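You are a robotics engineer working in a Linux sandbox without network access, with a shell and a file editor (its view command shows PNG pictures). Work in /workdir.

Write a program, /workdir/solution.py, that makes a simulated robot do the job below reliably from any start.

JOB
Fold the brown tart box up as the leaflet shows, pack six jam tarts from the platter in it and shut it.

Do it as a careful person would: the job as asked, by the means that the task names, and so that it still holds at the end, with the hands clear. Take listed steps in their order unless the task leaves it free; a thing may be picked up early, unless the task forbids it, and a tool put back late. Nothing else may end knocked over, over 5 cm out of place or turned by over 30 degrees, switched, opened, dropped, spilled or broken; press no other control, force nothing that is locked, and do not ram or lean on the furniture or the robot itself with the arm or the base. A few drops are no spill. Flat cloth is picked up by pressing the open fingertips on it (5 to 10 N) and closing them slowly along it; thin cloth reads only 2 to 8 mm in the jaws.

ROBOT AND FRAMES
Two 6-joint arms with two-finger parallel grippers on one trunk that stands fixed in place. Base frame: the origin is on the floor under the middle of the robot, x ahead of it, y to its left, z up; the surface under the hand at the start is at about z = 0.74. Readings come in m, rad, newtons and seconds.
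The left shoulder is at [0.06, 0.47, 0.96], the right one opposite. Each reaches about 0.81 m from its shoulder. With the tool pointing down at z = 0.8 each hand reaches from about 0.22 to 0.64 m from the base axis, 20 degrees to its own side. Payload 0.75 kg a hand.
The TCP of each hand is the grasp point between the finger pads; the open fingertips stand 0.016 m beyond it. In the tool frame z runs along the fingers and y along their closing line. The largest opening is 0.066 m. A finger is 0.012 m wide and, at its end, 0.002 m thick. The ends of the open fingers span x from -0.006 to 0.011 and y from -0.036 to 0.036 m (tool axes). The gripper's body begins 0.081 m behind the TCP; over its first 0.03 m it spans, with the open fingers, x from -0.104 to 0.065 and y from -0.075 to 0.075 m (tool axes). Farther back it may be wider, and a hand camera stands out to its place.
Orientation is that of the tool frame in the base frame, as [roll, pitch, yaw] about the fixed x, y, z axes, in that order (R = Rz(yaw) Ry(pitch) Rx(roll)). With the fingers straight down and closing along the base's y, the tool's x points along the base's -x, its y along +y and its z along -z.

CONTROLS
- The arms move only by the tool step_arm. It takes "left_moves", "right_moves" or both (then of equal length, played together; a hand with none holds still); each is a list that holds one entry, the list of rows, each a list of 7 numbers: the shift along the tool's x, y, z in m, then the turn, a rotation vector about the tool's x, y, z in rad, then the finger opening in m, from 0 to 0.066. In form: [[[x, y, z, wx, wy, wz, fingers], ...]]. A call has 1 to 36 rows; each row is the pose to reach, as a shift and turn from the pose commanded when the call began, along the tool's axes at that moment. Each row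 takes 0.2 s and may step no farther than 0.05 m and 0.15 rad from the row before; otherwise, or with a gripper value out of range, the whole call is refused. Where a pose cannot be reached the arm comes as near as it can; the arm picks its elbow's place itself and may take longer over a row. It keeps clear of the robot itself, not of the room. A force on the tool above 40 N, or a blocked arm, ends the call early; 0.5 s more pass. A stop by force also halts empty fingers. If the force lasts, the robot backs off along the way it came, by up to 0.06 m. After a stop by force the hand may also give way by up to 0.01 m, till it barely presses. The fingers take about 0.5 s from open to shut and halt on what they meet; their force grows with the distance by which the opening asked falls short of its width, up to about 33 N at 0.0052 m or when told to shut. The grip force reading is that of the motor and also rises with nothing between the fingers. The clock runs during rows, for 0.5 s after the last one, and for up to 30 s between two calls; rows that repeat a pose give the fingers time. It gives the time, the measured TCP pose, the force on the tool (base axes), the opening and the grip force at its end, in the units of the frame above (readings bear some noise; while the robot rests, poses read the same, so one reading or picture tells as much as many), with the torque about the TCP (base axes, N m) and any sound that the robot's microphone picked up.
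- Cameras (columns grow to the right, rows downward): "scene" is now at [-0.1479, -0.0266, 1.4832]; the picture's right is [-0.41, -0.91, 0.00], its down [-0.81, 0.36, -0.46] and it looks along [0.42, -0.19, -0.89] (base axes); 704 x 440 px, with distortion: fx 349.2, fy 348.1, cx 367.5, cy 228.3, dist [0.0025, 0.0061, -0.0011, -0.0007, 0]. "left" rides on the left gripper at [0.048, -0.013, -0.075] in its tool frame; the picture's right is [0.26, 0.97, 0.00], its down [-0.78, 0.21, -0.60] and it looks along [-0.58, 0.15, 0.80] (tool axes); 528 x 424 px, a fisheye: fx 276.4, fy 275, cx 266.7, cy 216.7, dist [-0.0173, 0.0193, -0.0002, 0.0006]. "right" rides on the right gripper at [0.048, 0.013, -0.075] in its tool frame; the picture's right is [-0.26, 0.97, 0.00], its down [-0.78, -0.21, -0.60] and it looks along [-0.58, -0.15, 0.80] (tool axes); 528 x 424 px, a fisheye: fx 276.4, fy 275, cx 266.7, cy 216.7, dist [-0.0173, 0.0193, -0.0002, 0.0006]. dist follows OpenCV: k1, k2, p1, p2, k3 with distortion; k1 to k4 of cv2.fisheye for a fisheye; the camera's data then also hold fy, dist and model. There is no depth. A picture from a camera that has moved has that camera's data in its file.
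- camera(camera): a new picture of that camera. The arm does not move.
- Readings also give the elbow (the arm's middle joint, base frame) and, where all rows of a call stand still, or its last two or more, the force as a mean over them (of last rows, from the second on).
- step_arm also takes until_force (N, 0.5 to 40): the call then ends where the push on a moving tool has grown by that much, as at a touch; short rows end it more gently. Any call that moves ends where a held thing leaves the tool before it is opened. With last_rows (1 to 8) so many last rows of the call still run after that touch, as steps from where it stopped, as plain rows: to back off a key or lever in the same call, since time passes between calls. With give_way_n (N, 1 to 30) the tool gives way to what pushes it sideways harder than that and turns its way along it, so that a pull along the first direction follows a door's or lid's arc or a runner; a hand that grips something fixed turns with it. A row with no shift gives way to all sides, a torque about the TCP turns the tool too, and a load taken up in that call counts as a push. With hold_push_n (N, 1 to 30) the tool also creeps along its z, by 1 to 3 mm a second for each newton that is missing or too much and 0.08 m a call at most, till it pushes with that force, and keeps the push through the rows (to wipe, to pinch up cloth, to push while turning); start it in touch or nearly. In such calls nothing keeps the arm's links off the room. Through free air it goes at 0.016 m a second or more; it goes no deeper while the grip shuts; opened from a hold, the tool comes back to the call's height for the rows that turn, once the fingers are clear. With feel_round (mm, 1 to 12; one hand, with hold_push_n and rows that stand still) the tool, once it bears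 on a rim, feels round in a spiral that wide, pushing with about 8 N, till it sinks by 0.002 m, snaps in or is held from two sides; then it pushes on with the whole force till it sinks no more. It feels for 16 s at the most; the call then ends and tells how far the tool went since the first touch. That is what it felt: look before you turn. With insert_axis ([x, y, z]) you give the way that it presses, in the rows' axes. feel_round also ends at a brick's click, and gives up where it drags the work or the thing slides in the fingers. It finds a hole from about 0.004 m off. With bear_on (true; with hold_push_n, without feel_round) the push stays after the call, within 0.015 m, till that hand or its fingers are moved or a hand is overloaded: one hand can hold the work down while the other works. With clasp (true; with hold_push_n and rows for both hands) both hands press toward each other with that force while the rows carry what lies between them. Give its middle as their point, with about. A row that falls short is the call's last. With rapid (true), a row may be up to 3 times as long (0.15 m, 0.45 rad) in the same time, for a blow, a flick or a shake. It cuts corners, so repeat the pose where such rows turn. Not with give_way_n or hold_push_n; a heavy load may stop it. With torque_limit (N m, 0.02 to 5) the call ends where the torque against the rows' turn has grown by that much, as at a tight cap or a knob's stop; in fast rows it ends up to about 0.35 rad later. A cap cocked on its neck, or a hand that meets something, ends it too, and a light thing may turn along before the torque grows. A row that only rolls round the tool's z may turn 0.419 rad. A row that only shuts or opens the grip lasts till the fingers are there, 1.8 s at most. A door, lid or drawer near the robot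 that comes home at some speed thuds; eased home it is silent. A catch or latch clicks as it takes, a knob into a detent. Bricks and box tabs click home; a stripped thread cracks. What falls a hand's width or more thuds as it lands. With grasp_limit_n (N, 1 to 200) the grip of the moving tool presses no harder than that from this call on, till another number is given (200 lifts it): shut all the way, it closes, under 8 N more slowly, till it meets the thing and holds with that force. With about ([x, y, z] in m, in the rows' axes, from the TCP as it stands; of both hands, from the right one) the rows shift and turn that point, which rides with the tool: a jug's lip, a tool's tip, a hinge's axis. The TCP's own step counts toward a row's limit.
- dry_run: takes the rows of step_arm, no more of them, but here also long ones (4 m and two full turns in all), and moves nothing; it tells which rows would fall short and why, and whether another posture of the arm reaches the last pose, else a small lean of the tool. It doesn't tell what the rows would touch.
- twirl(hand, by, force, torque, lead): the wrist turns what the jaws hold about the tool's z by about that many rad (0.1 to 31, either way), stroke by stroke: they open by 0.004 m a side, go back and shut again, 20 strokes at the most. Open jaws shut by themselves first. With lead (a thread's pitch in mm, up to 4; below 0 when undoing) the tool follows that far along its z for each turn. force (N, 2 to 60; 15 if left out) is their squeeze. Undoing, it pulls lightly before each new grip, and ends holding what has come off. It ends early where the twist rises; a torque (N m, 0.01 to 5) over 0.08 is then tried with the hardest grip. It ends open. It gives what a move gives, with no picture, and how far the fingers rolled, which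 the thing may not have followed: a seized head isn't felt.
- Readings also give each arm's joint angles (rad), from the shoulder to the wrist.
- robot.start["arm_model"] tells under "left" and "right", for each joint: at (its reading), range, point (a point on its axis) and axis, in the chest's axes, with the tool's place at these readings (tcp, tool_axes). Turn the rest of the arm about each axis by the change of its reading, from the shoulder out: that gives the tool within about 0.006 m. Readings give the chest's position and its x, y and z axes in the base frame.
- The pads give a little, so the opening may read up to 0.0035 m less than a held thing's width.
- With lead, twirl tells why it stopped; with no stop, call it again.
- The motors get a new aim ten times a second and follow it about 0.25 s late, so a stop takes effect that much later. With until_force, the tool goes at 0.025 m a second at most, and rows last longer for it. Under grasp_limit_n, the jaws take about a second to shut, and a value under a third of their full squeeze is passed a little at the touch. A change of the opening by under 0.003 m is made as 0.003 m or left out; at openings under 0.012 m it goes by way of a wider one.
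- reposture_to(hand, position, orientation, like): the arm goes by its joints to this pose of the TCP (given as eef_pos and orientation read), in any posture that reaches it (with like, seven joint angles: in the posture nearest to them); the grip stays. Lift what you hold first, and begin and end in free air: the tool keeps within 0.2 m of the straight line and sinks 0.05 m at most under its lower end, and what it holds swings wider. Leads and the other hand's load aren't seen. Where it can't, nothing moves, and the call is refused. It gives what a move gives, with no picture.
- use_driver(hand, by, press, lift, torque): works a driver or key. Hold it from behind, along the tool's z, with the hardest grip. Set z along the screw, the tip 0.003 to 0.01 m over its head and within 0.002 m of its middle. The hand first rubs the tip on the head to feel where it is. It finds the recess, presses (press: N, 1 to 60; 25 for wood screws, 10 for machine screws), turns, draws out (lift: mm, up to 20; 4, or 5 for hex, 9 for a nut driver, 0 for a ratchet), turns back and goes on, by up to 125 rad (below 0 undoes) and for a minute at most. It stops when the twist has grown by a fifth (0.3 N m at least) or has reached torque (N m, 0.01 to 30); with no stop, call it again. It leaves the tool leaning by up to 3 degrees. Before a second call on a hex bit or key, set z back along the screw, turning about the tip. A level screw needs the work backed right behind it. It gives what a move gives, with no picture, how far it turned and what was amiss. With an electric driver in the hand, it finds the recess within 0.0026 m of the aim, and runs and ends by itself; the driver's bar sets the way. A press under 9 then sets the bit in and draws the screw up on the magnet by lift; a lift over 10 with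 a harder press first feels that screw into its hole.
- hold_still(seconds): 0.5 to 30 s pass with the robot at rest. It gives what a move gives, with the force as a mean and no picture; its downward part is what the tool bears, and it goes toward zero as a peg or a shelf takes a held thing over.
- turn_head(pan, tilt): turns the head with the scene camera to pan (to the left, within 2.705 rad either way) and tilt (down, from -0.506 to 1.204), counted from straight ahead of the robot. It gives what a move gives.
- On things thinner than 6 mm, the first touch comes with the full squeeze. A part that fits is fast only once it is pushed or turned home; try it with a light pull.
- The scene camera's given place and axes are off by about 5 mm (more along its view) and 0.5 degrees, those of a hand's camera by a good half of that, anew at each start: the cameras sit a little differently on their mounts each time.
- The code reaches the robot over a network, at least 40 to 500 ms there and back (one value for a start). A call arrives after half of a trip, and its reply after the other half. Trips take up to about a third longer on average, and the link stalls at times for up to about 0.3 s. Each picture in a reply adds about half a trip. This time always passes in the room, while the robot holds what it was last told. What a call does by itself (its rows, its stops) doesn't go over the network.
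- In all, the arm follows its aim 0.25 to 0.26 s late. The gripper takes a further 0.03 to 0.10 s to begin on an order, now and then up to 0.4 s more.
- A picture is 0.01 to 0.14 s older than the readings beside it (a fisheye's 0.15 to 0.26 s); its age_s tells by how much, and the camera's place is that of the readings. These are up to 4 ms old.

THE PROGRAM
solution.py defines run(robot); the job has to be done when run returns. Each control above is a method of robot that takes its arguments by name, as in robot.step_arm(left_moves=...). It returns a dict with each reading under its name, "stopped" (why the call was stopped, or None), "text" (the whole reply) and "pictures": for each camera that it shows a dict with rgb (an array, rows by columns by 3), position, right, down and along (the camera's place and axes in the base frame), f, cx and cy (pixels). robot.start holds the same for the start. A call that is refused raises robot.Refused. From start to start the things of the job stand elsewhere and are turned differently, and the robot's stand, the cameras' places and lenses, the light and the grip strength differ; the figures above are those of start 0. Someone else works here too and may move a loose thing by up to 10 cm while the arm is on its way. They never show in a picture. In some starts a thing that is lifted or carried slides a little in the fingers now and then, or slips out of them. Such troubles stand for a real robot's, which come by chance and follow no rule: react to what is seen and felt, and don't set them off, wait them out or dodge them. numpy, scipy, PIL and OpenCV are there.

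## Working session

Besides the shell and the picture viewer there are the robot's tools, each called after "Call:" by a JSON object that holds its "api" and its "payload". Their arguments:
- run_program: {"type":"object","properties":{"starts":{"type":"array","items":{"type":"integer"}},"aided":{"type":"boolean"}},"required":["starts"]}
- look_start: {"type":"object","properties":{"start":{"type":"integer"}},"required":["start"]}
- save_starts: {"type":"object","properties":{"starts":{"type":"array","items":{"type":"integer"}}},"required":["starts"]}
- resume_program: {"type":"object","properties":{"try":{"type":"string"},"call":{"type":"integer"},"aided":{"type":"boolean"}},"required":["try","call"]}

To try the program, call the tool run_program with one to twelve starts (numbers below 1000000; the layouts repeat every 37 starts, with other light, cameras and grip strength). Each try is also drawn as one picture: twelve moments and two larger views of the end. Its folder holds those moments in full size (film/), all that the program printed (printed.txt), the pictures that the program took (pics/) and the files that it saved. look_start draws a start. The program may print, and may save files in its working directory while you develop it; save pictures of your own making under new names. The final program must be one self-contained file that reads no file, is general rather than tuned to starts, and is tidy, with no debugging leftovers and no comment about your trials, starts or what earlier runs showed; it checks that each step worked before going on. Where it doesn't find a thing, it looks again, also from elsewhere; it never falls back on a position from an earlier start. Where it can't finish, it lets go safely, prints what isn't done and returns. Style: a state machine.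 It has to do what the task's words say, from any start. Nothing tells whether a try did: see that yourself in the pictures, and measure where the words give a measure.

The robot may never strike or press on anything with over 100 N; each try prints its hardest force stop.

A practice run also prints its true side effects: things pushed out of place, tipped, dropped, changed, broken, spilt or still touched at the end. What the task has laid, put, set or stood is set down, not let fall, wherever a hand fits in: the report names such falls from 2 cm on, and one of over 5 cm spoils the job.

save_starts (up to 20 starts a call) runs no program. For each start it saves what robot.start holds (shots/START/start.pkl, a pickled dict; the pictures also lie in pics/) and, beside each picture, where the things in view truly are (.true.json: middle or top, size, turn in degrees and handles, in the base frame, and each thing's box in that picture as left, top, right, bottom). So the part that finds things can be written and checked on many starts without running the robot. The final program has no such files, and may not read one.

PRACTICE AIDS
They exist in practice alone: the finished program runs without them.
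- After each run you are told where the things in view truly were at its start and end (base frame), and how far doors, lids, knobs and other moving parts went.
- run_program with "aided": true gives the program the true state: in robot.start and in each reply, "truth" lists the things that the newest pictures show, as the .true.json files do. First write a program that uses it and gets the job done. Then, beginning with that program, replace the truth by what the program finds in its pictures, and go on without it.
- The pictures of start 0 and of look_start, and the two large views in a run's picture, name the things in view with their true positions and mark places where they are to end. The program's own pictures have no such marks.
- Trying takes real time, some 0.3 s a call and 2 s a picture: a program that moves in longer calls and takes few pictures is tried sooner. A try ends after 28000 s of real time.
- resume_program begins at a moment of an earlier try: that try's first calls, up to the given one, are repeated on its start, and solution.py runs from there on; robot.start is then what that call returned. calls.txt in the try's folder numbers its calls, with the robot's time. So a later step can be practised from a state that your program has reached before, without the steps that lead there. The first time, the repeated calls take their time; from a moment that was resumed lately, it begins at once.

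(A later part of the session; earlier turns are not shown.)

```bash
cd /workdir/dev; cat p4_motion.py p5_room.py p6_work.py p7_scene.py
```

```text
# ---------------------------------------------------------------- moving the arms

OPEN = 0.066
TIP = 0.016                                 # the fingertips beyond the TCP
SAG = np.array([0, 0.145, 0.13, 0.65, 0.5, 0]) * DEG            # per N m of weight
GIVE = np.array([0.6, 0.145, 0.13, 0.65, 0.5, 2.5]) * DEG       # per N m of load
PLAY = np.array([0.3, 0.22, 0.28, 0.13, 0.12, 0.28]) * DEG      # half the dead band of friction
PLAY_BY_LOAD = np.array([0, 0.065, 0.05, 0, 0, 0]) * DEG
MOST_ROWS = 36


class Trouble(Exception):
    """A step didn't work."""


def follow(hand, q, poses):
    """The joints for poses in a row, from a posture on; None where one is out of reach."""
    result = []
    for position, axes in poses:
        q = inverse(hand, position, axes, q)
        if joint_margin(q) < 0:
            return None
        result.append(q)
    return result


def line(start, end, step=0.03, turn=0.1):
    """Poses along a straight line between two poses, without the first."""
    (p0, r0), (p1, r1) = start, end
    spin = rotvec(r0.T @ r1)
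    count = max(1, int(np.ceil(max(np.linalg.norm(p1 - p0) / step, np.linalg.norm(spin) / turn) - 1e-6)))
    return [(p0 + (p1 - p0) * k / count, r0 @ rot(spin * k / count)) for k in range(1, count + 1)]


def swing(hand, start, end):
    """Joints along a straight line between two postures, without the first."""
    poses = [forward(hand, start + (end - start) * t) for t in np.linspace(0, 1, 13)]
    pace = max(max(np.linalg.norm(b[0] - a[0]) / 0.042, np.linalg.norm(rotvec(a[1].T @ b[1])) / 0.13)
               for a, b in zip(poses, poses[1:]))
    count = max(1, int(np.ceil(max(12 * pace, abs(end - start).max() / 0.2))))
    return [start + (end - start) * k / count for k in range(1, count + 1)]


class Arm:
    """What is known of one arm: readings, the pose it aims at, and the command that gets it there."""

    def __init__(self, hand, estimate, reply):
        self.hand, self.estimate = hand, estimate
        self.read(reply)
        self.grip = OPEN
        self.slack = np.zeros(6)        # where the joints stand in their dead bands
        self.bias = np.zeros(6)         # what the model of sag and friction misses here
        self.aim = self.joints.copy()
        self.command = self.joints - SAG * gravity_torque(hand, self.joints)

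    def read(self, reply):
        hand = self.hand
        self.tool_reading = (np.array(reply[hand + "_eef_pos"]),
                             Rotation.from_euler("xyz", reply[hand + "_orientation"]).as_matrix())
        rough = np.delete(reply[hand + "_joint angles"], 2)
        fine = inverse(hand, *self.tool_reading, rough)
        self.joints = fine if abs(fine - rough).max() < 0.005 else rough
        self.force = np.array(reply.get(hand + "_mean force", reply[hand + "_ft_force"]))
        self.torque = np.array(reply[hand + "_torque"])
        self.width = reply[hand + "_grip_width"]
        self.squeeze = reply[hand + "_gripper_force"]

    @property
    def true_joints(self):
        return self.estimate.true_joints(self.hand, self.joints)

    @property
    def pose(self):
        """Where the TCP truly is."""
        return forward(self.hand, self.true_joints)

    @property
    def aimed_joints(self):
        return self.estimate.true_joints(self.hand, self.aim)

    @property
    def aimed_pose(self):
        return forward(self.hand, self.aimed_joints)

    def restart(self):
        """After a stop the robot takes the place it has got to as its command."""
        self.aim, self.slack = self.joints.copy(), np.zeros(6)
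        self.command = self.joints - SAG * gravity_torque(self.hand, self.joints) + self.bias

    def commands(self, path):
        """Commands, with sag and friction made up for, for a list of (true joints, opening, push)."""
        result, last = [], self.command
        for q, grip, push in path:
            aim = self.estimate.reading_for(self.hand, q)
            load = gravity_torque(self.hand, aim)
            band = PLAY + PLAY_BY_LOAD * abs(load)
            if np.isscalar(push) and push:
                self.slack *= 0.7
            else:
                self.slack = np.clip(self.slack + 8 * (aim - self.aim), -band, band)
            self.bias *= np.exp(-abs(aim - self.aim).max() / 0.8)
            self.aim, self.grip = aim, self.grip if grip is None else float(np.clip(grip, 0, OPEN))
            tcp, tool, points, joint_axes = chain(self.hand, q)
            effort = cross(joint_axes, tcp + TIP * tool[:, 2] - points) @ (-push * EZ if np.isscalar(push) else push)
            command = aim - SAG * load + GIVE * effort + self.slack + self.bias
            (p0, r0), (p1, r1) = forward(self.hand, last), forward(self.hand, command)
            count = int(max(np.linalg.norm(p1 - p0) / 0.046, np.linalg.norm(rotvec(r0.T @ r1)) / 0.14)) + 1
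            result += [(last + (command - last) * k / count, self.grip) for k in range(1, count + 1)]
            last = command
        return result

    def correct(self):
        """Learns from how far the joints are off their aims; only for an arm that touches nothing."""
        error = self.aim - self.joints
        band = PLAY + PLAY_BY_LOAD * abs(gravity_torque(self.hand, self.aim))
        off = abs(error) > np.array([0.05, 0.05, 0.07, 0.15, 0.12, 0.25]) * DEG
        onward = self.slack * np.sign(error) > 0.8 * band
        self.bias = np.clip(self.bias + off * error * np.where(onward, 1.0, 0.5), -1.5 * DEG, 1.5 * DEG)
        self.slack = np.where(off, np.sign(error) * band, self.slack)

    def rows(self, commands):
        position, axes = forward(self.hand, self.command)
        result = []
        for q, grip in commands:
            p, r = forward(self.hand, q)
            result.append([*map(float, axes.T @ (p - position)), *map(float, rotvec(axes.T @ r)), grip])
        self.command = commands[-1][0]
        return [result]


class Rig:
    """The robot: both arms, the cameras and the estimate that they feed."""

    def __init__(self, robot):
        self.robot = robot
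        self.estimate = Estimate()
        self.arms = {hand: Arm(hand, self.estimate, robot.start) for hand in HANDS}
        self.heard = ""

    def take(self, reply):
        for arm in self.arms.values():
            arm.read(reply)
        self.reply = reply
        self.heard += reply["text"]
        return reply

    def play(self, paths, rest=0, **options):
        """Plays paths of one or both hands together.  Returns why the robot stopped, if it did."""
        paths = {hand: self.arms[hand].commands(path + path[-1:] * rest) for hand, path in paths.items()}
        length = max(len(path) for path in paths.values())
        paths = {hand: path + path[-1:] * (length - len(path)) for hand, path in paths.items()}
        first = 0
        while first < length:
            count = self.rows_that_fit(paths, first, length)
            moves = {hand + "_moves": self.arms[hand].rows(path[first:first + count])
                     for hand, path in paths.items()}
            reply = self.take(self.robot.step_arm(**moves, **options))
            if reply["stopped"] or "out of reach" in reply["text"]:
                for hand in HANDS if reply["stopped"] else paths:
                    self.arms[hand].restart()
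                return reply["stopped"] or "out of reach"
            first += count
        return None

    @staticmethod
    def rows_that_fit(paths, first, length):
        count = min(MOST_ROWS, length - first)
        for hand, path in paths.items():
            start = forward(hand, path[first][0])[1]
            for k in range(count):
                if np.linalg.norm(rotvec(start.T @ forward(hand, path[first + k][0])[1])) > 2.5:
                    count = k
                    break
        return count

    def settle(self, hand, within=0.8 * MM, tries=4):
        """Brings a free hand to its aim."""
        arm = self.arms[hand]
        for _ in range(tries):
            if np.linalg.norm(arm.pose[0] - arm.aimed_pose[0]) < within:
                return
            arm.correct()
            if self.play({hand: [(arm.aimed_joints, None, 0)]}, rest=1):
                return

    def reposture(self, hand, q):
        """Goes to a posture by the joints, which also makes the command known exactly."""
        arm = self.arms[hand]
        arm.bias[:] = 0
        command = arm.commands([(q, None, 0)])[-1][0]
        position, axes = forward(hand, command)
        self.take(self.robot.reposture_to(
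            hand=hand, position=position.tolist(), like=np.insert(command, 2, 0).tolist(),
            orientation=Rotation.from_matrix(axes).as_euler("xyz").tolist()))
        arm.command = command

    def picture(self, camera):
        data = self.robot.camera(camera=camera)["pictures"][camera]
        if camera == "scene":
            picture = Picture(camera, data)
        else:
            arm = self.arms[camera]
            picture = Picture(camera, data, arm.joints, arm.tool_reading)
        self.estimate.place_camera(picture)
        return picture

# ---------------------------------------------------------------- keeping clear

def lattice(low, high, spacing=25):
    """Points (m) over the faces of a block that is given in mm."""
    ticks = [np.linspace(a, b, int(abs(b - a) / spacing) + 2) for a, b in zip(low, high)]
    points = np.array(list(itertools.product(*ticks)))
    return points[((points == low) | (points == high)).any(1)] * MM


HAND_BODY = np.vstack([lattice((-21, -76, -99), (28, 76, -76)), lattice((-40, -28, -135), (10, 28, -99), 40),
                       lattice((-115, -22, -135), (-62, 22, -95)), lattice((42, -23, -92), (63, 23, -71), 50),
                       lattice((-25, -30, -215), (25, 30, -160), 60)])
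FINGER = np.array([(x0 + (x1 - x0) * t, y0 + (y1 - y0) * t, 16.2 - 68.2 * t) for t in np.linspace(0, 1, 5)
                   for x0, x1 in ((-1, -29), (9.3, 26)) for y0, y1 in ((0, 4), (3, 26))]) * MM
TIP_CENTRE = np.array([4.15, 0, 16.2]) * MM
LINK_RADIUS = 0.035


def hand_points(position, axes, width):
    finger = FINGER + [0, width / 2, 0]
    return position + np.vstack([finger, finger * [1, -1, 1], HAND_BODY]) @ axes.T


def arm_points(hand, q, width):
    """Points over the hand and along the links, and how thick the arm is at each."""
    position, axes, joints, _ = chain(hand, q)
    links = np.vstack([np.linspace(joints[1], joints[2], 5)[2:], np.linspace(joints[2], joints[3], 8)])
    points = np.vstack([hand_points(position, axes, width), links])
    return points, LINK_RADIUS * (np.arange(len(points)) >= len(points) - len(links))


class Block:
    """An obstacle."""

    def __init__(self, centre, axes, half):
        self.centre, self.axes, self.half = np.asarray(centre, float), axes, np.asarray(half, float)

    def distance(self, points):
        beyond = abs((points - self.centre) @ self.axes) - self.half
        return np.linalg.norm(np.maximum(beyond, 0), axis=-1) + np.minimum(beyond.max(-1), 0)


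TABLE = Block((0, 0, TABLE_Z - 0.5), np.eye(3), (2, 2, 0.5))
SHOULDER_PLATE = Block((-0.115, 0, 0.832), np.eye(3), (0.3, 0.65, 0.013))


def box_blocks(poses):
    blocks = []
    for name, (r, t) in poses.items():
        low, high = PANELS[name].outline.min(0), PANELS[name].outline.max(0)
        blocks.append(Block(t + r @ [*(low + high) / 2, 0], r, [*(high - low) / 2, HALF_CARD]))
    return blocks


def clearance(hand, postures, width, blocks, other=None):
    """For each posture, how near the arm comes to the blocks and to the points of the other arm."""
    arms = [arm_points(hand, q, width) for q in postures]
    points, thick = np.array([a[0] for a in arms]), arms[0][1]
    gaps = np.min([block.distance(points) for block in blocks], axis=0)
    if other is not None:
        apart, nearest = cKDTree(other[0]).query(points)
        gaps = np.minimum(gaps, apart - other[1][nearest] - 0.012)
    return (gaps - thick).min(1)


def wrist_postures(q):
    """A posture and the one with the wrist flipped that has the same pose."""
    return [q, np.r_[q[:3], wrap(q[3] + np.pi), -q[4], wrap(q[5] + np.pi)]]


def find_route(hand, start, goal, width, blocks, other):
    """A free way between two postures: direct, or drawn back or raised at the ends, or by way of a rest pose."""
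    def lead_outs(q):
        position, axes = forward(hand, q)
        ways = [[]]
        for shift in (-0.05 * axes[:, 2], 0.07 * EZ, 0.07 * EZ - 0.05 * axes[:, 2], 0.16 * EZ,
                      0.14 * EZ - 0.08 * unit((position - shoulder(hand)) * [1, 1, 0])):
            way = follow(hand, q, line((position, axes), (position + shift, axes), 0.04))
            if way is not None and abs(np.diff([q] + way, axis=0)).max() < 0.5:
                ways.append(way)
        return ways

    ends = clearance(hand, [start, goal], width, blocks, other)
    high = [inverse(hand, np.array([x, SIDE[hand] * y, 1.06]), DOWN) for x, y in ((0.33, 0.4), (0.3, 0.2))]
    routes = []
    for out, back, via in itertools.product(lead_outs(start), lead_outs(goal), [None] + high):
        a, b = ([start] + out)[-1], ([goal] + back)[-1]
        stops = [a, b] if via is None else [a, np.r_[via[:3], (a[3] + b[3]) / 2, via[4], (a[5] + b[5]) / 2], b]
        length = len(out) + len(back) + 9 * abs(np.diff(stops, axis=0)).max(1).sum()
        routes.append((length, out, stops, ([goal] + back)[-2::-1] if back else []))
    for _, out, stops, back in sorted(routes, key=lambda route: route[0]):
        route = out + [q for a, b in zip(stops, stops[1:]) for q in swing(hand, a, b)] + back
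        steps = np.arange(len(route))
        needed = np.minimum(0.03, np.minimum(ends[0] + 0.004 * steps, ends[1] + 0.004 * steps[::-1]) - 0.002)
        if (clearance(hand, route, width, blocks, other) > needed).all():
            return route
    raise Trouble(f"the {hand} hand finds no free way")
# ---------------------------------------------------------------- working on the box
# A hold is a place of the hand in the box's frame: in mm, with z counted from the table.

PIN = 32            # the push that pins the card to the table; friction in the joints takes about 12 N of it
FIRM = 200          # the hardest grip


class Hold:
    def __init__(self, point, along, closing, width, finger=0, grip=None, push=0):
        """`point` is the end of the pad ahead (1) or behind (-1) along `closing`, or the middle (0)."""
        self.axes = tool_axes(along, closing)
        self.middle = (np.asarray(point, float) - finger * width / 2 * self.axes[:, 1]) * MM
        self.width = width * MM
        self.grip = self.width if grip is None else grip * MM
        self.push = push

    def pose(self, frame, turned):
        axes = frame[1] @ self.axes * [turned, turned, 1]
        return frame[0] + frame[1] @ self.middle - axes @ TIP_CENTRE, axes

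    def moved(self, shift):
        hold = copy.copy(self)
        hold.middle = self.middle + np.asarray(shift) * MM
        return hold

    def swung(self, pivot, turn):
        """The hold turned by a rotation vector about a point."""
        hold, pivot = copy.copy(self), np.asarray(pivot) * MM
        hold.axes, hold.middle = rot(turn) @ self.axes, pivot + rot(turn) @ (self.middle - pivot)
        return hold

    def pushing(self, push):
        hold = copy.copy(self)
        hold.push = push
        return hold

    def drawn_back(self, distance):
        return self.moved(-distance * self.axes[:, 2])


class Seam:
    """The upright plane across a crease that lies on the table: u runs outward from the crease."""

    def __init__(self, x, y, out):
        self.origin, self.out = np.array([x, y, 0.0]), np.asarray(out, float)

    def point(self, u, z):
        return self.origin + u * self.out + z * EZ

    def toward(self, angle):
        return np.cos(angle * DEG) * self.out + np.sin(angle * DEG) * EZ

    def hold(self, u, z, lean, width, finger=-1, **options):
        """The inner fingertip at (u, z), with the hand leaning inward."""
        return Hold(self.point(u, z), self.toward(lean - 90), self.toward(lean), width, finger, **options)

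    def on_flap(self, angle, radius, width, **options):
        """The fingers along the faces of the flap, with their ends at a radius from the crease."""
        return Hold(self.point(0, 1.5) + radius * self.toward(angle), -self.toward(angle),
                    self.toward(angle - 90), width, **options)


def steps(start, end, size):
    """Even steps from one value to another, without the first."""
    return np.linspace(start, end, int(np.ceil(abs(end - start) / size - 1e-9)) + 1)[1:] if end != start else [end]


def table_frame(xy, yaw):
    return np.array([*xy[:2], TABLE_Z]), rot_z(yaw)


def best_posture(hand, holds, frame, blocks, other=None, near=None, ways=(1, -1)):
    """The way round and posture in which a hand gets through the holds best: (score, turned, joints)."""
    best = None
    for turned in ways:
        poses = [hold.pose(frame, turned) for hold in holds]
        if max(np.linalg.norm(p - WRIST_TO_TCP * r[:, 2] - shoulder(hand)) for p, r in poses) > 0.597:
            continue
        poses = poses[:1] + [pose for a, b in zip(poses, poses[1:]) for pose in line(a, b, 0.06, 0.18)]
        for q in wrist_postures(inverse(hand, *poses[0])):
            path = follow(hand, q, poses)
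            if path is None or (np.array(path)[:, 4] * np.sign(q[4])).min() < 0.22:
                continue
            slack = min(map(joint_margin, path))
            gap = clearance(hand, path, max(hold.width for hold in holds), blocks, other).min()
            if slack > 0.03 and gap > 0.008:
                score = min(slack, 0.3) + 10 * min(gap, 0.035) - 0.1 * abs(np.array(path)[:, 3]).max()
                score -= 0 if near is None else 0.04 * abs(q - near).max()
                if best is None or score > best[0]:
                    best = (score, turned, q)
    return best


class Work:
    """One hand at one job on the box."""

    def __init__(self, scene, hand, holds, ways=(1, -1)):
        self.scene, self.rig, self.hand = scene, scene.rig, hand
        self.arm = self.rig.arms[hand]
        self.frame = scene.frame
        best = best_posture(hand, holds, self.frame, scene.obstacles, scene.other_arm(hand), self.arm.aimed_joints, ways)
        if best is None:
            raise Trouble(f"the {hand} hand can't work where the box stands")
        _, self.turned, self.posture = best

    @property
    def width(self):
        return self.arm.width / MM

    def fingertip(self, finger=0):
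        """Where the end of a pad truly is, in the box's frame."""
        position, axes = self.arm.pose
        tip = position + axes @ (TIP_CENTRE + finger * self.turned * self.arm.width / 2 * EY)
        return (tip - self.frame[0]) @ self.frame[1] / MM

    def approach(self, hold, look=True):
        """Travels to a hold in free air, and looks at the box from there."""
        goal = inverse(self.hand, *hold.pose(self.frame, self.turned), self.posture)
        self.scene.travel(self.hand, goal, hold.grip)
        if look:
            self.scene.check_box(self.hand)
            self.frame = self.scene.frame

    def path(self, holds, step=0.025):
        poses, extras, last = [], [], self.arm.aimed_pose
        for hold in holds:
            poses += line(last, hold.pose(self.frame, self.turned), step, 0.12)
            push = hold.push if np.isscalar(hold.push) else self.frame[1] @ hold.push
            extras += [(hold.grip, push)] * (len(poses) - len(extras))
            last = poses[-1]
        joints = follow(self.hand, self.arm.aimed_joints, poses)
        if joints is None:
            raise Trouble(f"the {self.hand} hand can't reach its work")
        return [(q, *extra) for q, extra in zip(joints, extras)]

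    def do(self, holds, squeeze=FIRM, rest=0, step=0.025):
        """Goes through the holds.  Returns False if it stopped because a held thing left the fingers."""
        stopped = self.rig.play({self.hand: self.path(holds, step)}, rest, grasp_limit_n=squeeze)
        if stopped and "left the tool" not in stopped:
            raise Trouble(f"the {self.hand} hand was stopped ({stopped})")
        return not stopped

    def arrive(self, hold):
        """Goes to a hold that touches nothing, exactly."""
        self.do([hold], rest=1)
        self.rig.settle(self.hand)
# ---------------------------------------------------------------- what stands on the table

class Scene:
    """The box, the things around it, and the ways between them."""

    def __init__(self, rig):
        self.rig, self.estimate = rig, rig.estimate
        self.things = {}

    @property
    def frame(self):
        return table_frame(self.estimate.origin, self.estimate.yaw)

    @property
    def obstacles(self):
        return [SHOULDER_PLATE, *self.things.values()]

    def other_arm(self, hand):
        arm = self.rig.arms[OTHER[hand]]
        return arm_points(arm.hand, arm.true_joints, arm.width)

    def travel(self, hand, goal, grip=None):
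        arm = self.rig.arms[hand]
        blocks = self.obstacles + [TABLE] + box_blocks(self.estimate.poses())
        route = find_route(hand, arm.aimed_joints, goal, max(arm.width, grip or 0), blocks, self.other_arm(hand))
        stopped = self.rig.play({hand: [(q, grip, 0) for q in route]}, rest=2, grasp_limit_n=FIRM)
        if stopped:
            raise Trouble(f"the {hand} hand was stopped on its way ({stopped})")

    def check_box(self, hand):
        self.estimate.loosen_box(0.004, 0.012)
        picture = self.rig.picture(hand)
        self.estimate.fit(picture)
        return picture
```

```bash
cd /workdir/dev; cat dbg.py ex.py ops3.py lib.py; cat last.sh
```

```text
from lib import *
import time
class Spy:
    """Wraps the robot: counts calls, keeps truth."""
    def __init__(s,robot,n=0): s._r=robot;s.n=n;s.start=robot.start;s.Refused=robot.Refused;s.truth={};s.note(robot.start)
    def note(s,r):
        for t in r.get('truth') or []: s.truth[t['name'].replace('brown tart box ','')]=t
        s.fresh=[t['name'].replace('brown tart box ','') for t in r.get('truth') or []]
    def __getattr__(s,k):
        f=getattr(s._r,k)
        def g(**a):
            r=f(**a);s.n+=1;s.note(r)
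            ex=[l for l in r['text'].split('\n') if any(w in l for w in('sound','click','thud','stopped','reach','heard'))]
            if ex: print('   !',s.n,k,ex)
            return r
        return g
TN={'left side':'far side','right side':'near side','left front ear':'far front ear','right front ear':'near front ear','left back ear':'far back ear','right back ear':'near back ear','front wall':'front','wall top':'top','inner wall':'inner','back wall':'back','lid':'lid','lid flap':'flap','left lid wing':'far wing','right lid wing':'near wing'}
def truth(spy):
    s=' '.join(f"{TN[k]}={spy.truth[k]['now']:.1f}" for k in spy.fresh if k in TN and abs(spy.truth[k]['now'])>.25)
    if 'brown tart box' in spy.fresh: b=spy.truth['brown tart box'];s+=f" box={b['centre'][:2]} {wrap(b['yaw']-180,360)} tilt {b['tilt']}"
    return s
def save(sc,tag=''):
    rig=sc.rig;spy=rig.robot;rig.robot=None
    pickle.dump(sc,open(f'state_{spy.n}.pkl','wb'));rig.robot=spy
    print(f'== saved {tag} at call {spy.n}')
def restore(robot,run,n):
    sc=pickle.load(open(f'/workdir/runs/{run}/state_{n}.pkl','rb'));sc.rig.robot=Spy(robot,n);return sc
def keep(rig,pic,tag):
    cv2.imwrite(f'o{rig.robot.n:03d}_{tag}.png',overlay(pic)[...,::-1])
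def why(hand,holds,frame,blocks,other=None):
    for turned in (1,-1):
        poses=[h.pose(frame,turned) for h in holds]
        reach=max(np.linalg.norm(p-WRIST_TO_TCP*r[:,2]-shoulder(hand)) for p,r in poses)
        poses=poses[:1]+[pose for a,b in zip(poses,poses[1:]) for pose in line(a,b,.06,.18)]
        for q in wrist_postures(inverse(hand,*poses[0])):
            P=[];qq=q
            for p in poses: qq=inverse(hand,*p,qq);P.append(qq)
            P=np.array(P);m=np.minimum(P-JOINT_MIN,JOINT_MAX-P).min(0)
            print(hand,turned,'reach %.3f'%reach,'q4 %.2f..%.2f'%(P[:,4].min(),P[:,4].max()),'margin',m,'gaps',np.array([clearance(hand,P,max(h.width for h in holds),[b]).min() for b in blocks])/MM,'' if other is None else 'other %.0f'%(clearance(hand,P,.06,[Block((0,0,-9),np.eye(3),(1,1,1))],other).min()/MM))
def load(run,n): return pickle.load(open(f'/workdir/runs/{run}/state_{n}.pkl','rb'))
from dbg import *
def cam_pose(hand,eye,target,up):
    s=-SIDE[hand];v=unit([-0.2,-0.15*s,0.9]);d=unit(target-eye)
    A=tool_axes(v,EY);B=tool_axes(d,up);R=B@A.T
    return eye-R@np.array([.048,.013*s,-.075]),R
HOME={h:inverse(h,np.array([.33,.45*SIDE[h],1.05]),DOWN) for h in HANDS}
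def calibrate(sc,h,views):
    rig=sc.rig;e=rig.estimate;a=rig.arms[h]
    for eye,tg,tw in views:
        P,R=cam_pose(h,e.origin+e.axes@eye,e.origin+e.axes@tg,rot_z(tw)@EY)
        sc.travel(h,inverse(h,P,R));p=rig.picture(h);nf=e.fit_fingers(p,a.width);sh=e.fit(p)
        print(nf,round(sh,2),len(p.matched),e.x[OFFSETS[h]]/DEG,e.x[MOUNT[h]][:3]/MM,e.origin/MM,round(e.yaw/DEG,2))
RV=(((0,-.1,.3),(0,-.08,0),0),((-.1,.08,.2),(0,.06,0),.6),((.08,-.0,.17),(0,.04,0),-.6),((-.05,-.25,.2),(0,-.2,0),1.3))
LV=(((0,.28,.24),(0,.08,0),0),((-.06,.22,.2),(0,.1,0),.7),((-.07,.27,.17),(0,.1,0),-.5))
def begin(robot):
    rig=Rig(Spy(robot));sc=Scene(rig);e=rig.estimate
    for h in HANDS: rig.reposture(h,HOME[h])
    p=rig.picture('scene');s,xy,yaw=find_flat_blank(p);e.put_box(xy,yaw,.012,.04);print(s,e.fit(p))
    t=rig.robot.truth['platter'];sc.things['platter']=Block([*t['centre'][:2],.755],rot_z(t['yaw']*DEG),(.085,.135,.02))
    return sc
def guess(sc,fold,deg,sp=10): sc.estimate.forget(ANGLE[fold],deg*DEG,sp*DEG)
def angles(sc): return {k:round(float(sc.estimate.angle(k)/DEG),1) for k in FOLDS if abs(sc.estimate.angle(k))>.005}
def note(w,tag,pic=False):
    a=w.arm;r=w.rig.robot
    if pic: r.camera(camera=w.hand if pic is True else pic)
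    print(r.n,'%.0fs'%w.rig.reply['clock'],tag,'in',w.fingertip(-1).round(1),'w %.1f'%w.width,'sq',a.squeeze,'F',(w.frame[1].T@a.force).round(0),truth(r) if pic else '')
_cb=Scene.check_box
def _check(self,hand):
    p=_cb(self,hand);keep(self.rig,p,'loc');self.last=None
    print('   look',self.rig.robot.n,'%.2f'%(p.matched.mean() if hasattr(p,'matched') else -1),self.estimate.origin[:2]/MM,round(self.estimate.yaw/DEG,1),angles(self),'|',truth(self.rig.robot));return p
Scene.check_box=_check
def attach(sc,hand,hold):
    R=Work.__new__(Work);R.scene,R.rig,R.hand,R.arm,R.frame=sc,sc.rig,hand,sc.rig.arms[hand],sc.frame
    R.turned=1 if (R.arm.pose[1][:,1]@R.frame[1]@hold.axes[:,1])>0 else -1
    R.posture=R.arm.aimed_joints
    return R
GAUGE=np.array([-.001,.007])
def record(sc,p,tag=''):
    r=sc.rig.robot
    pickle.dump(dict(camera=p.camera,data=p.data,joints=p.joints,tool=p.tool,x=sc.estimate.x.copy(),cov=sc.estimate.cov.copy(),truth=copy.deepcopy(r.truth),fresh=list(r.fresh),arms={h:(a.joints,a.width) for h,a in sc.rig.arms.items()}),open(f'rec_{r.n:03d}_{p.camera}.pkl','wb'))
def aid(sc):
    r=sc.rig.robot;e=sc.estimate
    if 'brown tart box' in r.fresh:
        b=r.truth['brown tart box'];e.put_box(np.array(b['centre'][:2])+GAUGE,wrap(b['yaw']-180,360)*DEG,.002,.01)
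    for k in r.fresh:
        if k in TN: guess(sc,TN[k],r.truth[k]['now'],1)
def _aided(self,hand):
    for c in dict.fromkeys(('scene',hand)):
        p=self.rig.picture(c);aid(self);record(self,p)
    print('   aided',self.rig.robot.n,truth(self.rig.robot));return p
def use_truth(): Scene.check_box=_aided
from ops2 import *
KAB=[(15,1,57,37,10,66,0,-66,2),(19,3,75,33,16,66,2,-66,6),(32,5,84,26,26,66,3.5,-66,13),(60,6,87,16,34,66,4,-65,18),(61,6,87,16,36,42,4,-62,18),(90,6,88,16,34,42,5,-62,18),(90,9,105,17,28,41,7,-62,20)]
def ab3(f,t2,t3,out,side,w,force,bx,tw,rho=25):
    h=ab2(f,t2,t3,out,side,w,force,bx,tw,rho);h.push=np.array([0,-.14*force,-force]);return h
KTW=[(90,9,107,17,26,41,7,-62,20),(90,9,107,18,24,62,7,-62,15),(90,9,107,22,18,66,7,-62,-30),(90,9,107,26,14,66,7,-62,-90),(90,9,110,27,14,34,7,-62,-90)]
def tuck2(t2,t3,out,gap,force,rho=27,x=-62,side=14,grip=None):
    P,n=roof_point(90,t2,t3,rho)
    closing=-rot(-out*DEG*EX)@EY
    along=-(np.cos(side*DEG)*(rot(-out*DEG*EX)@EZ)-np.sin(side*DEG)*EX)
    return Hold((x,FRONT_Y+P[0],P[1]+1.5),along,closing,(1.5+gap-P[0])/np.cos(out*DEG),finger=1,grip=grip,push=np.array([0,0,-force],float))
KTU=[(9,110,27,4,7,27,-62,14),(15,130,22,1,8,27,-62,15),(30,135,13,0,8,27,-62,18),(57,123,5,1,6,27,-62,21)]
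def ridge(z,p=0,x=48,u=-4.5,lean=-2,side=6,twist=122,w=12):
    along=-unit(np.array([np.tan(side*DEG),-np.tan(lean*DEG),1]))
    return Hold((x,FRONT_Y+u,z),along,rot_z(twist*DEG)@EY,w,push=p)
def clamp(z,w,out=4,side=21,x=-46,grip=None,force=0):
    closing=-rot(-out*DEG*EX)@EY
    along=-(np.cos(side*DEG)*(rot(-out*DEG*EX)@EZ)-np.sin(side*DEG)*EX)
    return Hold((x,FRONT_Y+1.5,z),along,closing,w,finger=-1,grip=grip,push=np.array([0,0,-force],float))
def vp(v,k=.35): return np.array([0,-k*v,-v],float)
def short(w,tag,cam,keys=('front wall','wall top','inner wall','right side')):
    r=w.rig.robot;r.camera(camera=cam);T=r.truth;b=T['brown tart box']
    print(r.n,tag,w.fingertip().round(1),'w %.1f'%w.width,'sq',w.arm.squeeze,'F',(w.frame[1].T@w.arm.force).round(0),[T[k]['now'] if k in r.fresh else '-' for k in keys],b['centre'][:2],b['yaw']-180,b['tilt'])
def left_side(sc,y=62,lean=26,push=30,squeeze=15):
    op=wall_at(-1,90,y,lean,26,r=20);H=lambda p: wall_at(-1,90,y,lean,3,r=20,grip=0,push=p)
    L=Work(sc,'left',[op.drawn_back(70),op])
    L.approach(op.drawn_back(70),look=False);L.arrive(op);L.do([H(0)]*5,squeeze);L.do([H(push)]*2,squeeze,rest=1);note(L,'held')
    return L,H,op
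def left_go(L,H,op): L.do([H(12),H(0)]+[op]*3+[op.drawn_back(70)],rest=1)
def hem(sc,seam,length,angle,most,high,keys,rho=25,inset=40,marks=(125,140,152)):
    P=np.array([-inset,3.])
    def at(a,push=PIN,z=3.5,extra=0):
        tip=rho*d2(a)+1.5*d2(a-90)+[0,1.5]-P
        lean=np.degrees(np.arctan2(tip[1],tip[0]));lean=min(lean,np.interp(a,(70,120),(4,36)))
        E=length*d2(a)+1.5*d2(a-90)+[0,1.5]-P
        wd=E@d2(lean) if a<90+lean else tip@d2(lean)
        return seam.hold(-inset,z,lean,min(66,wd+extra),push=push)
    w=Work(sc,'right',[at(angle,0,high,9),at(angle,extra=9),at(120),at(most)])
    w.approach(at(angle,0,high,9),look=False);w.do([at(angle,0,8,9)],rest=1,step=.012);short(w,'in','right',keys)
    w.do([at(angle,0,4,9)]+[at(angle,extra=9)]*2);last=angle
    for m in (*marks,most):
        w.do([at(a) for a in steps(last,m,4)],rest=2);short(w,'%d'%m,'right',keys);last=m
    w.do([at(a) for a in steps(most,85,7)]+[at(85,PIN/2,extra=9),at(85,0,6,9),at(85,0,high,9)],rest=1);short(w,'free','right',keys)
def short(w,tag,cam,keys=('front wall','wall top','inner wall','right side')):
    r=w.rig.robot;r.camera(camera=cam);T=r.truth;b=T['brown tart box']
    print(r.n,tag,w.fingertip().round(1),'w %.1f'%w.width,'sq',w.arm.squeeze,'F',(w.frame[1].T@w.arm.force).round(0),[T[k]['now'] if k in r.fresh else '-' for k in keys],(b['centre'][:2],b['yaw']-180,b['tilt']) if 'brown tart box' in r.fresh else '')
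LK=('back wall','lid','left lid wing','right lid wing','lid flap')
import glob,pickle,json,sys,os
for _f in sorted(glob.glob('/workdir/dev/p[0-9]*_*.py')): exec(compile(open(_f).read(),_f,'exec'))
np.set_printoptions(precision=2,suppress=True,linewidth=200)
def rpy(o): return Rotation.from_euler('xyz',o).as_matrix()
def overlay(pic,s=2):
    im=cv2.resize(pic.rgb,None,fx=s,fy=s,interpolation=cv2.INTER_CUBIC)
    if hasattr(pic,'edges'):
        for u,m in zip(pic.edges['pixels'],pic.matched): cv2.circle(im,tuple(int(round(a)) for a in (u+.5)*s-.5),1,(0,0,255) if m else (255,0,0),-1)
    return im
def grid(ims,cols,out='/tmp/m.png'):
    h=max(i.shape[0] for i in ims);w=max(i.shape[1] for i in ims);W=np.zeros((h*((len(ims)+cols-1)//cols),w*cols,3),np.uint8)
    for k,i in enumerate(ims): W[h*(k//cols):h*(k//cols)+i.shape[0],w*(k%cols):w*(k%cols)+i.shape[1]]=i
    cv2.imwrite(out,W[...,::-1])
#!/bin/bash
d=$(ls -d /workdir/runs/* | sort | tail -1); echo $d
sed -e 's/near /n./g;s/far /f./g;s/front ear/fe/g;s/back ear/be/g;s/ tilt 0$//' $d/printed.txt | grep -v '^== saved' | head -${1:-12} | cut -c1-${2:-260}
```

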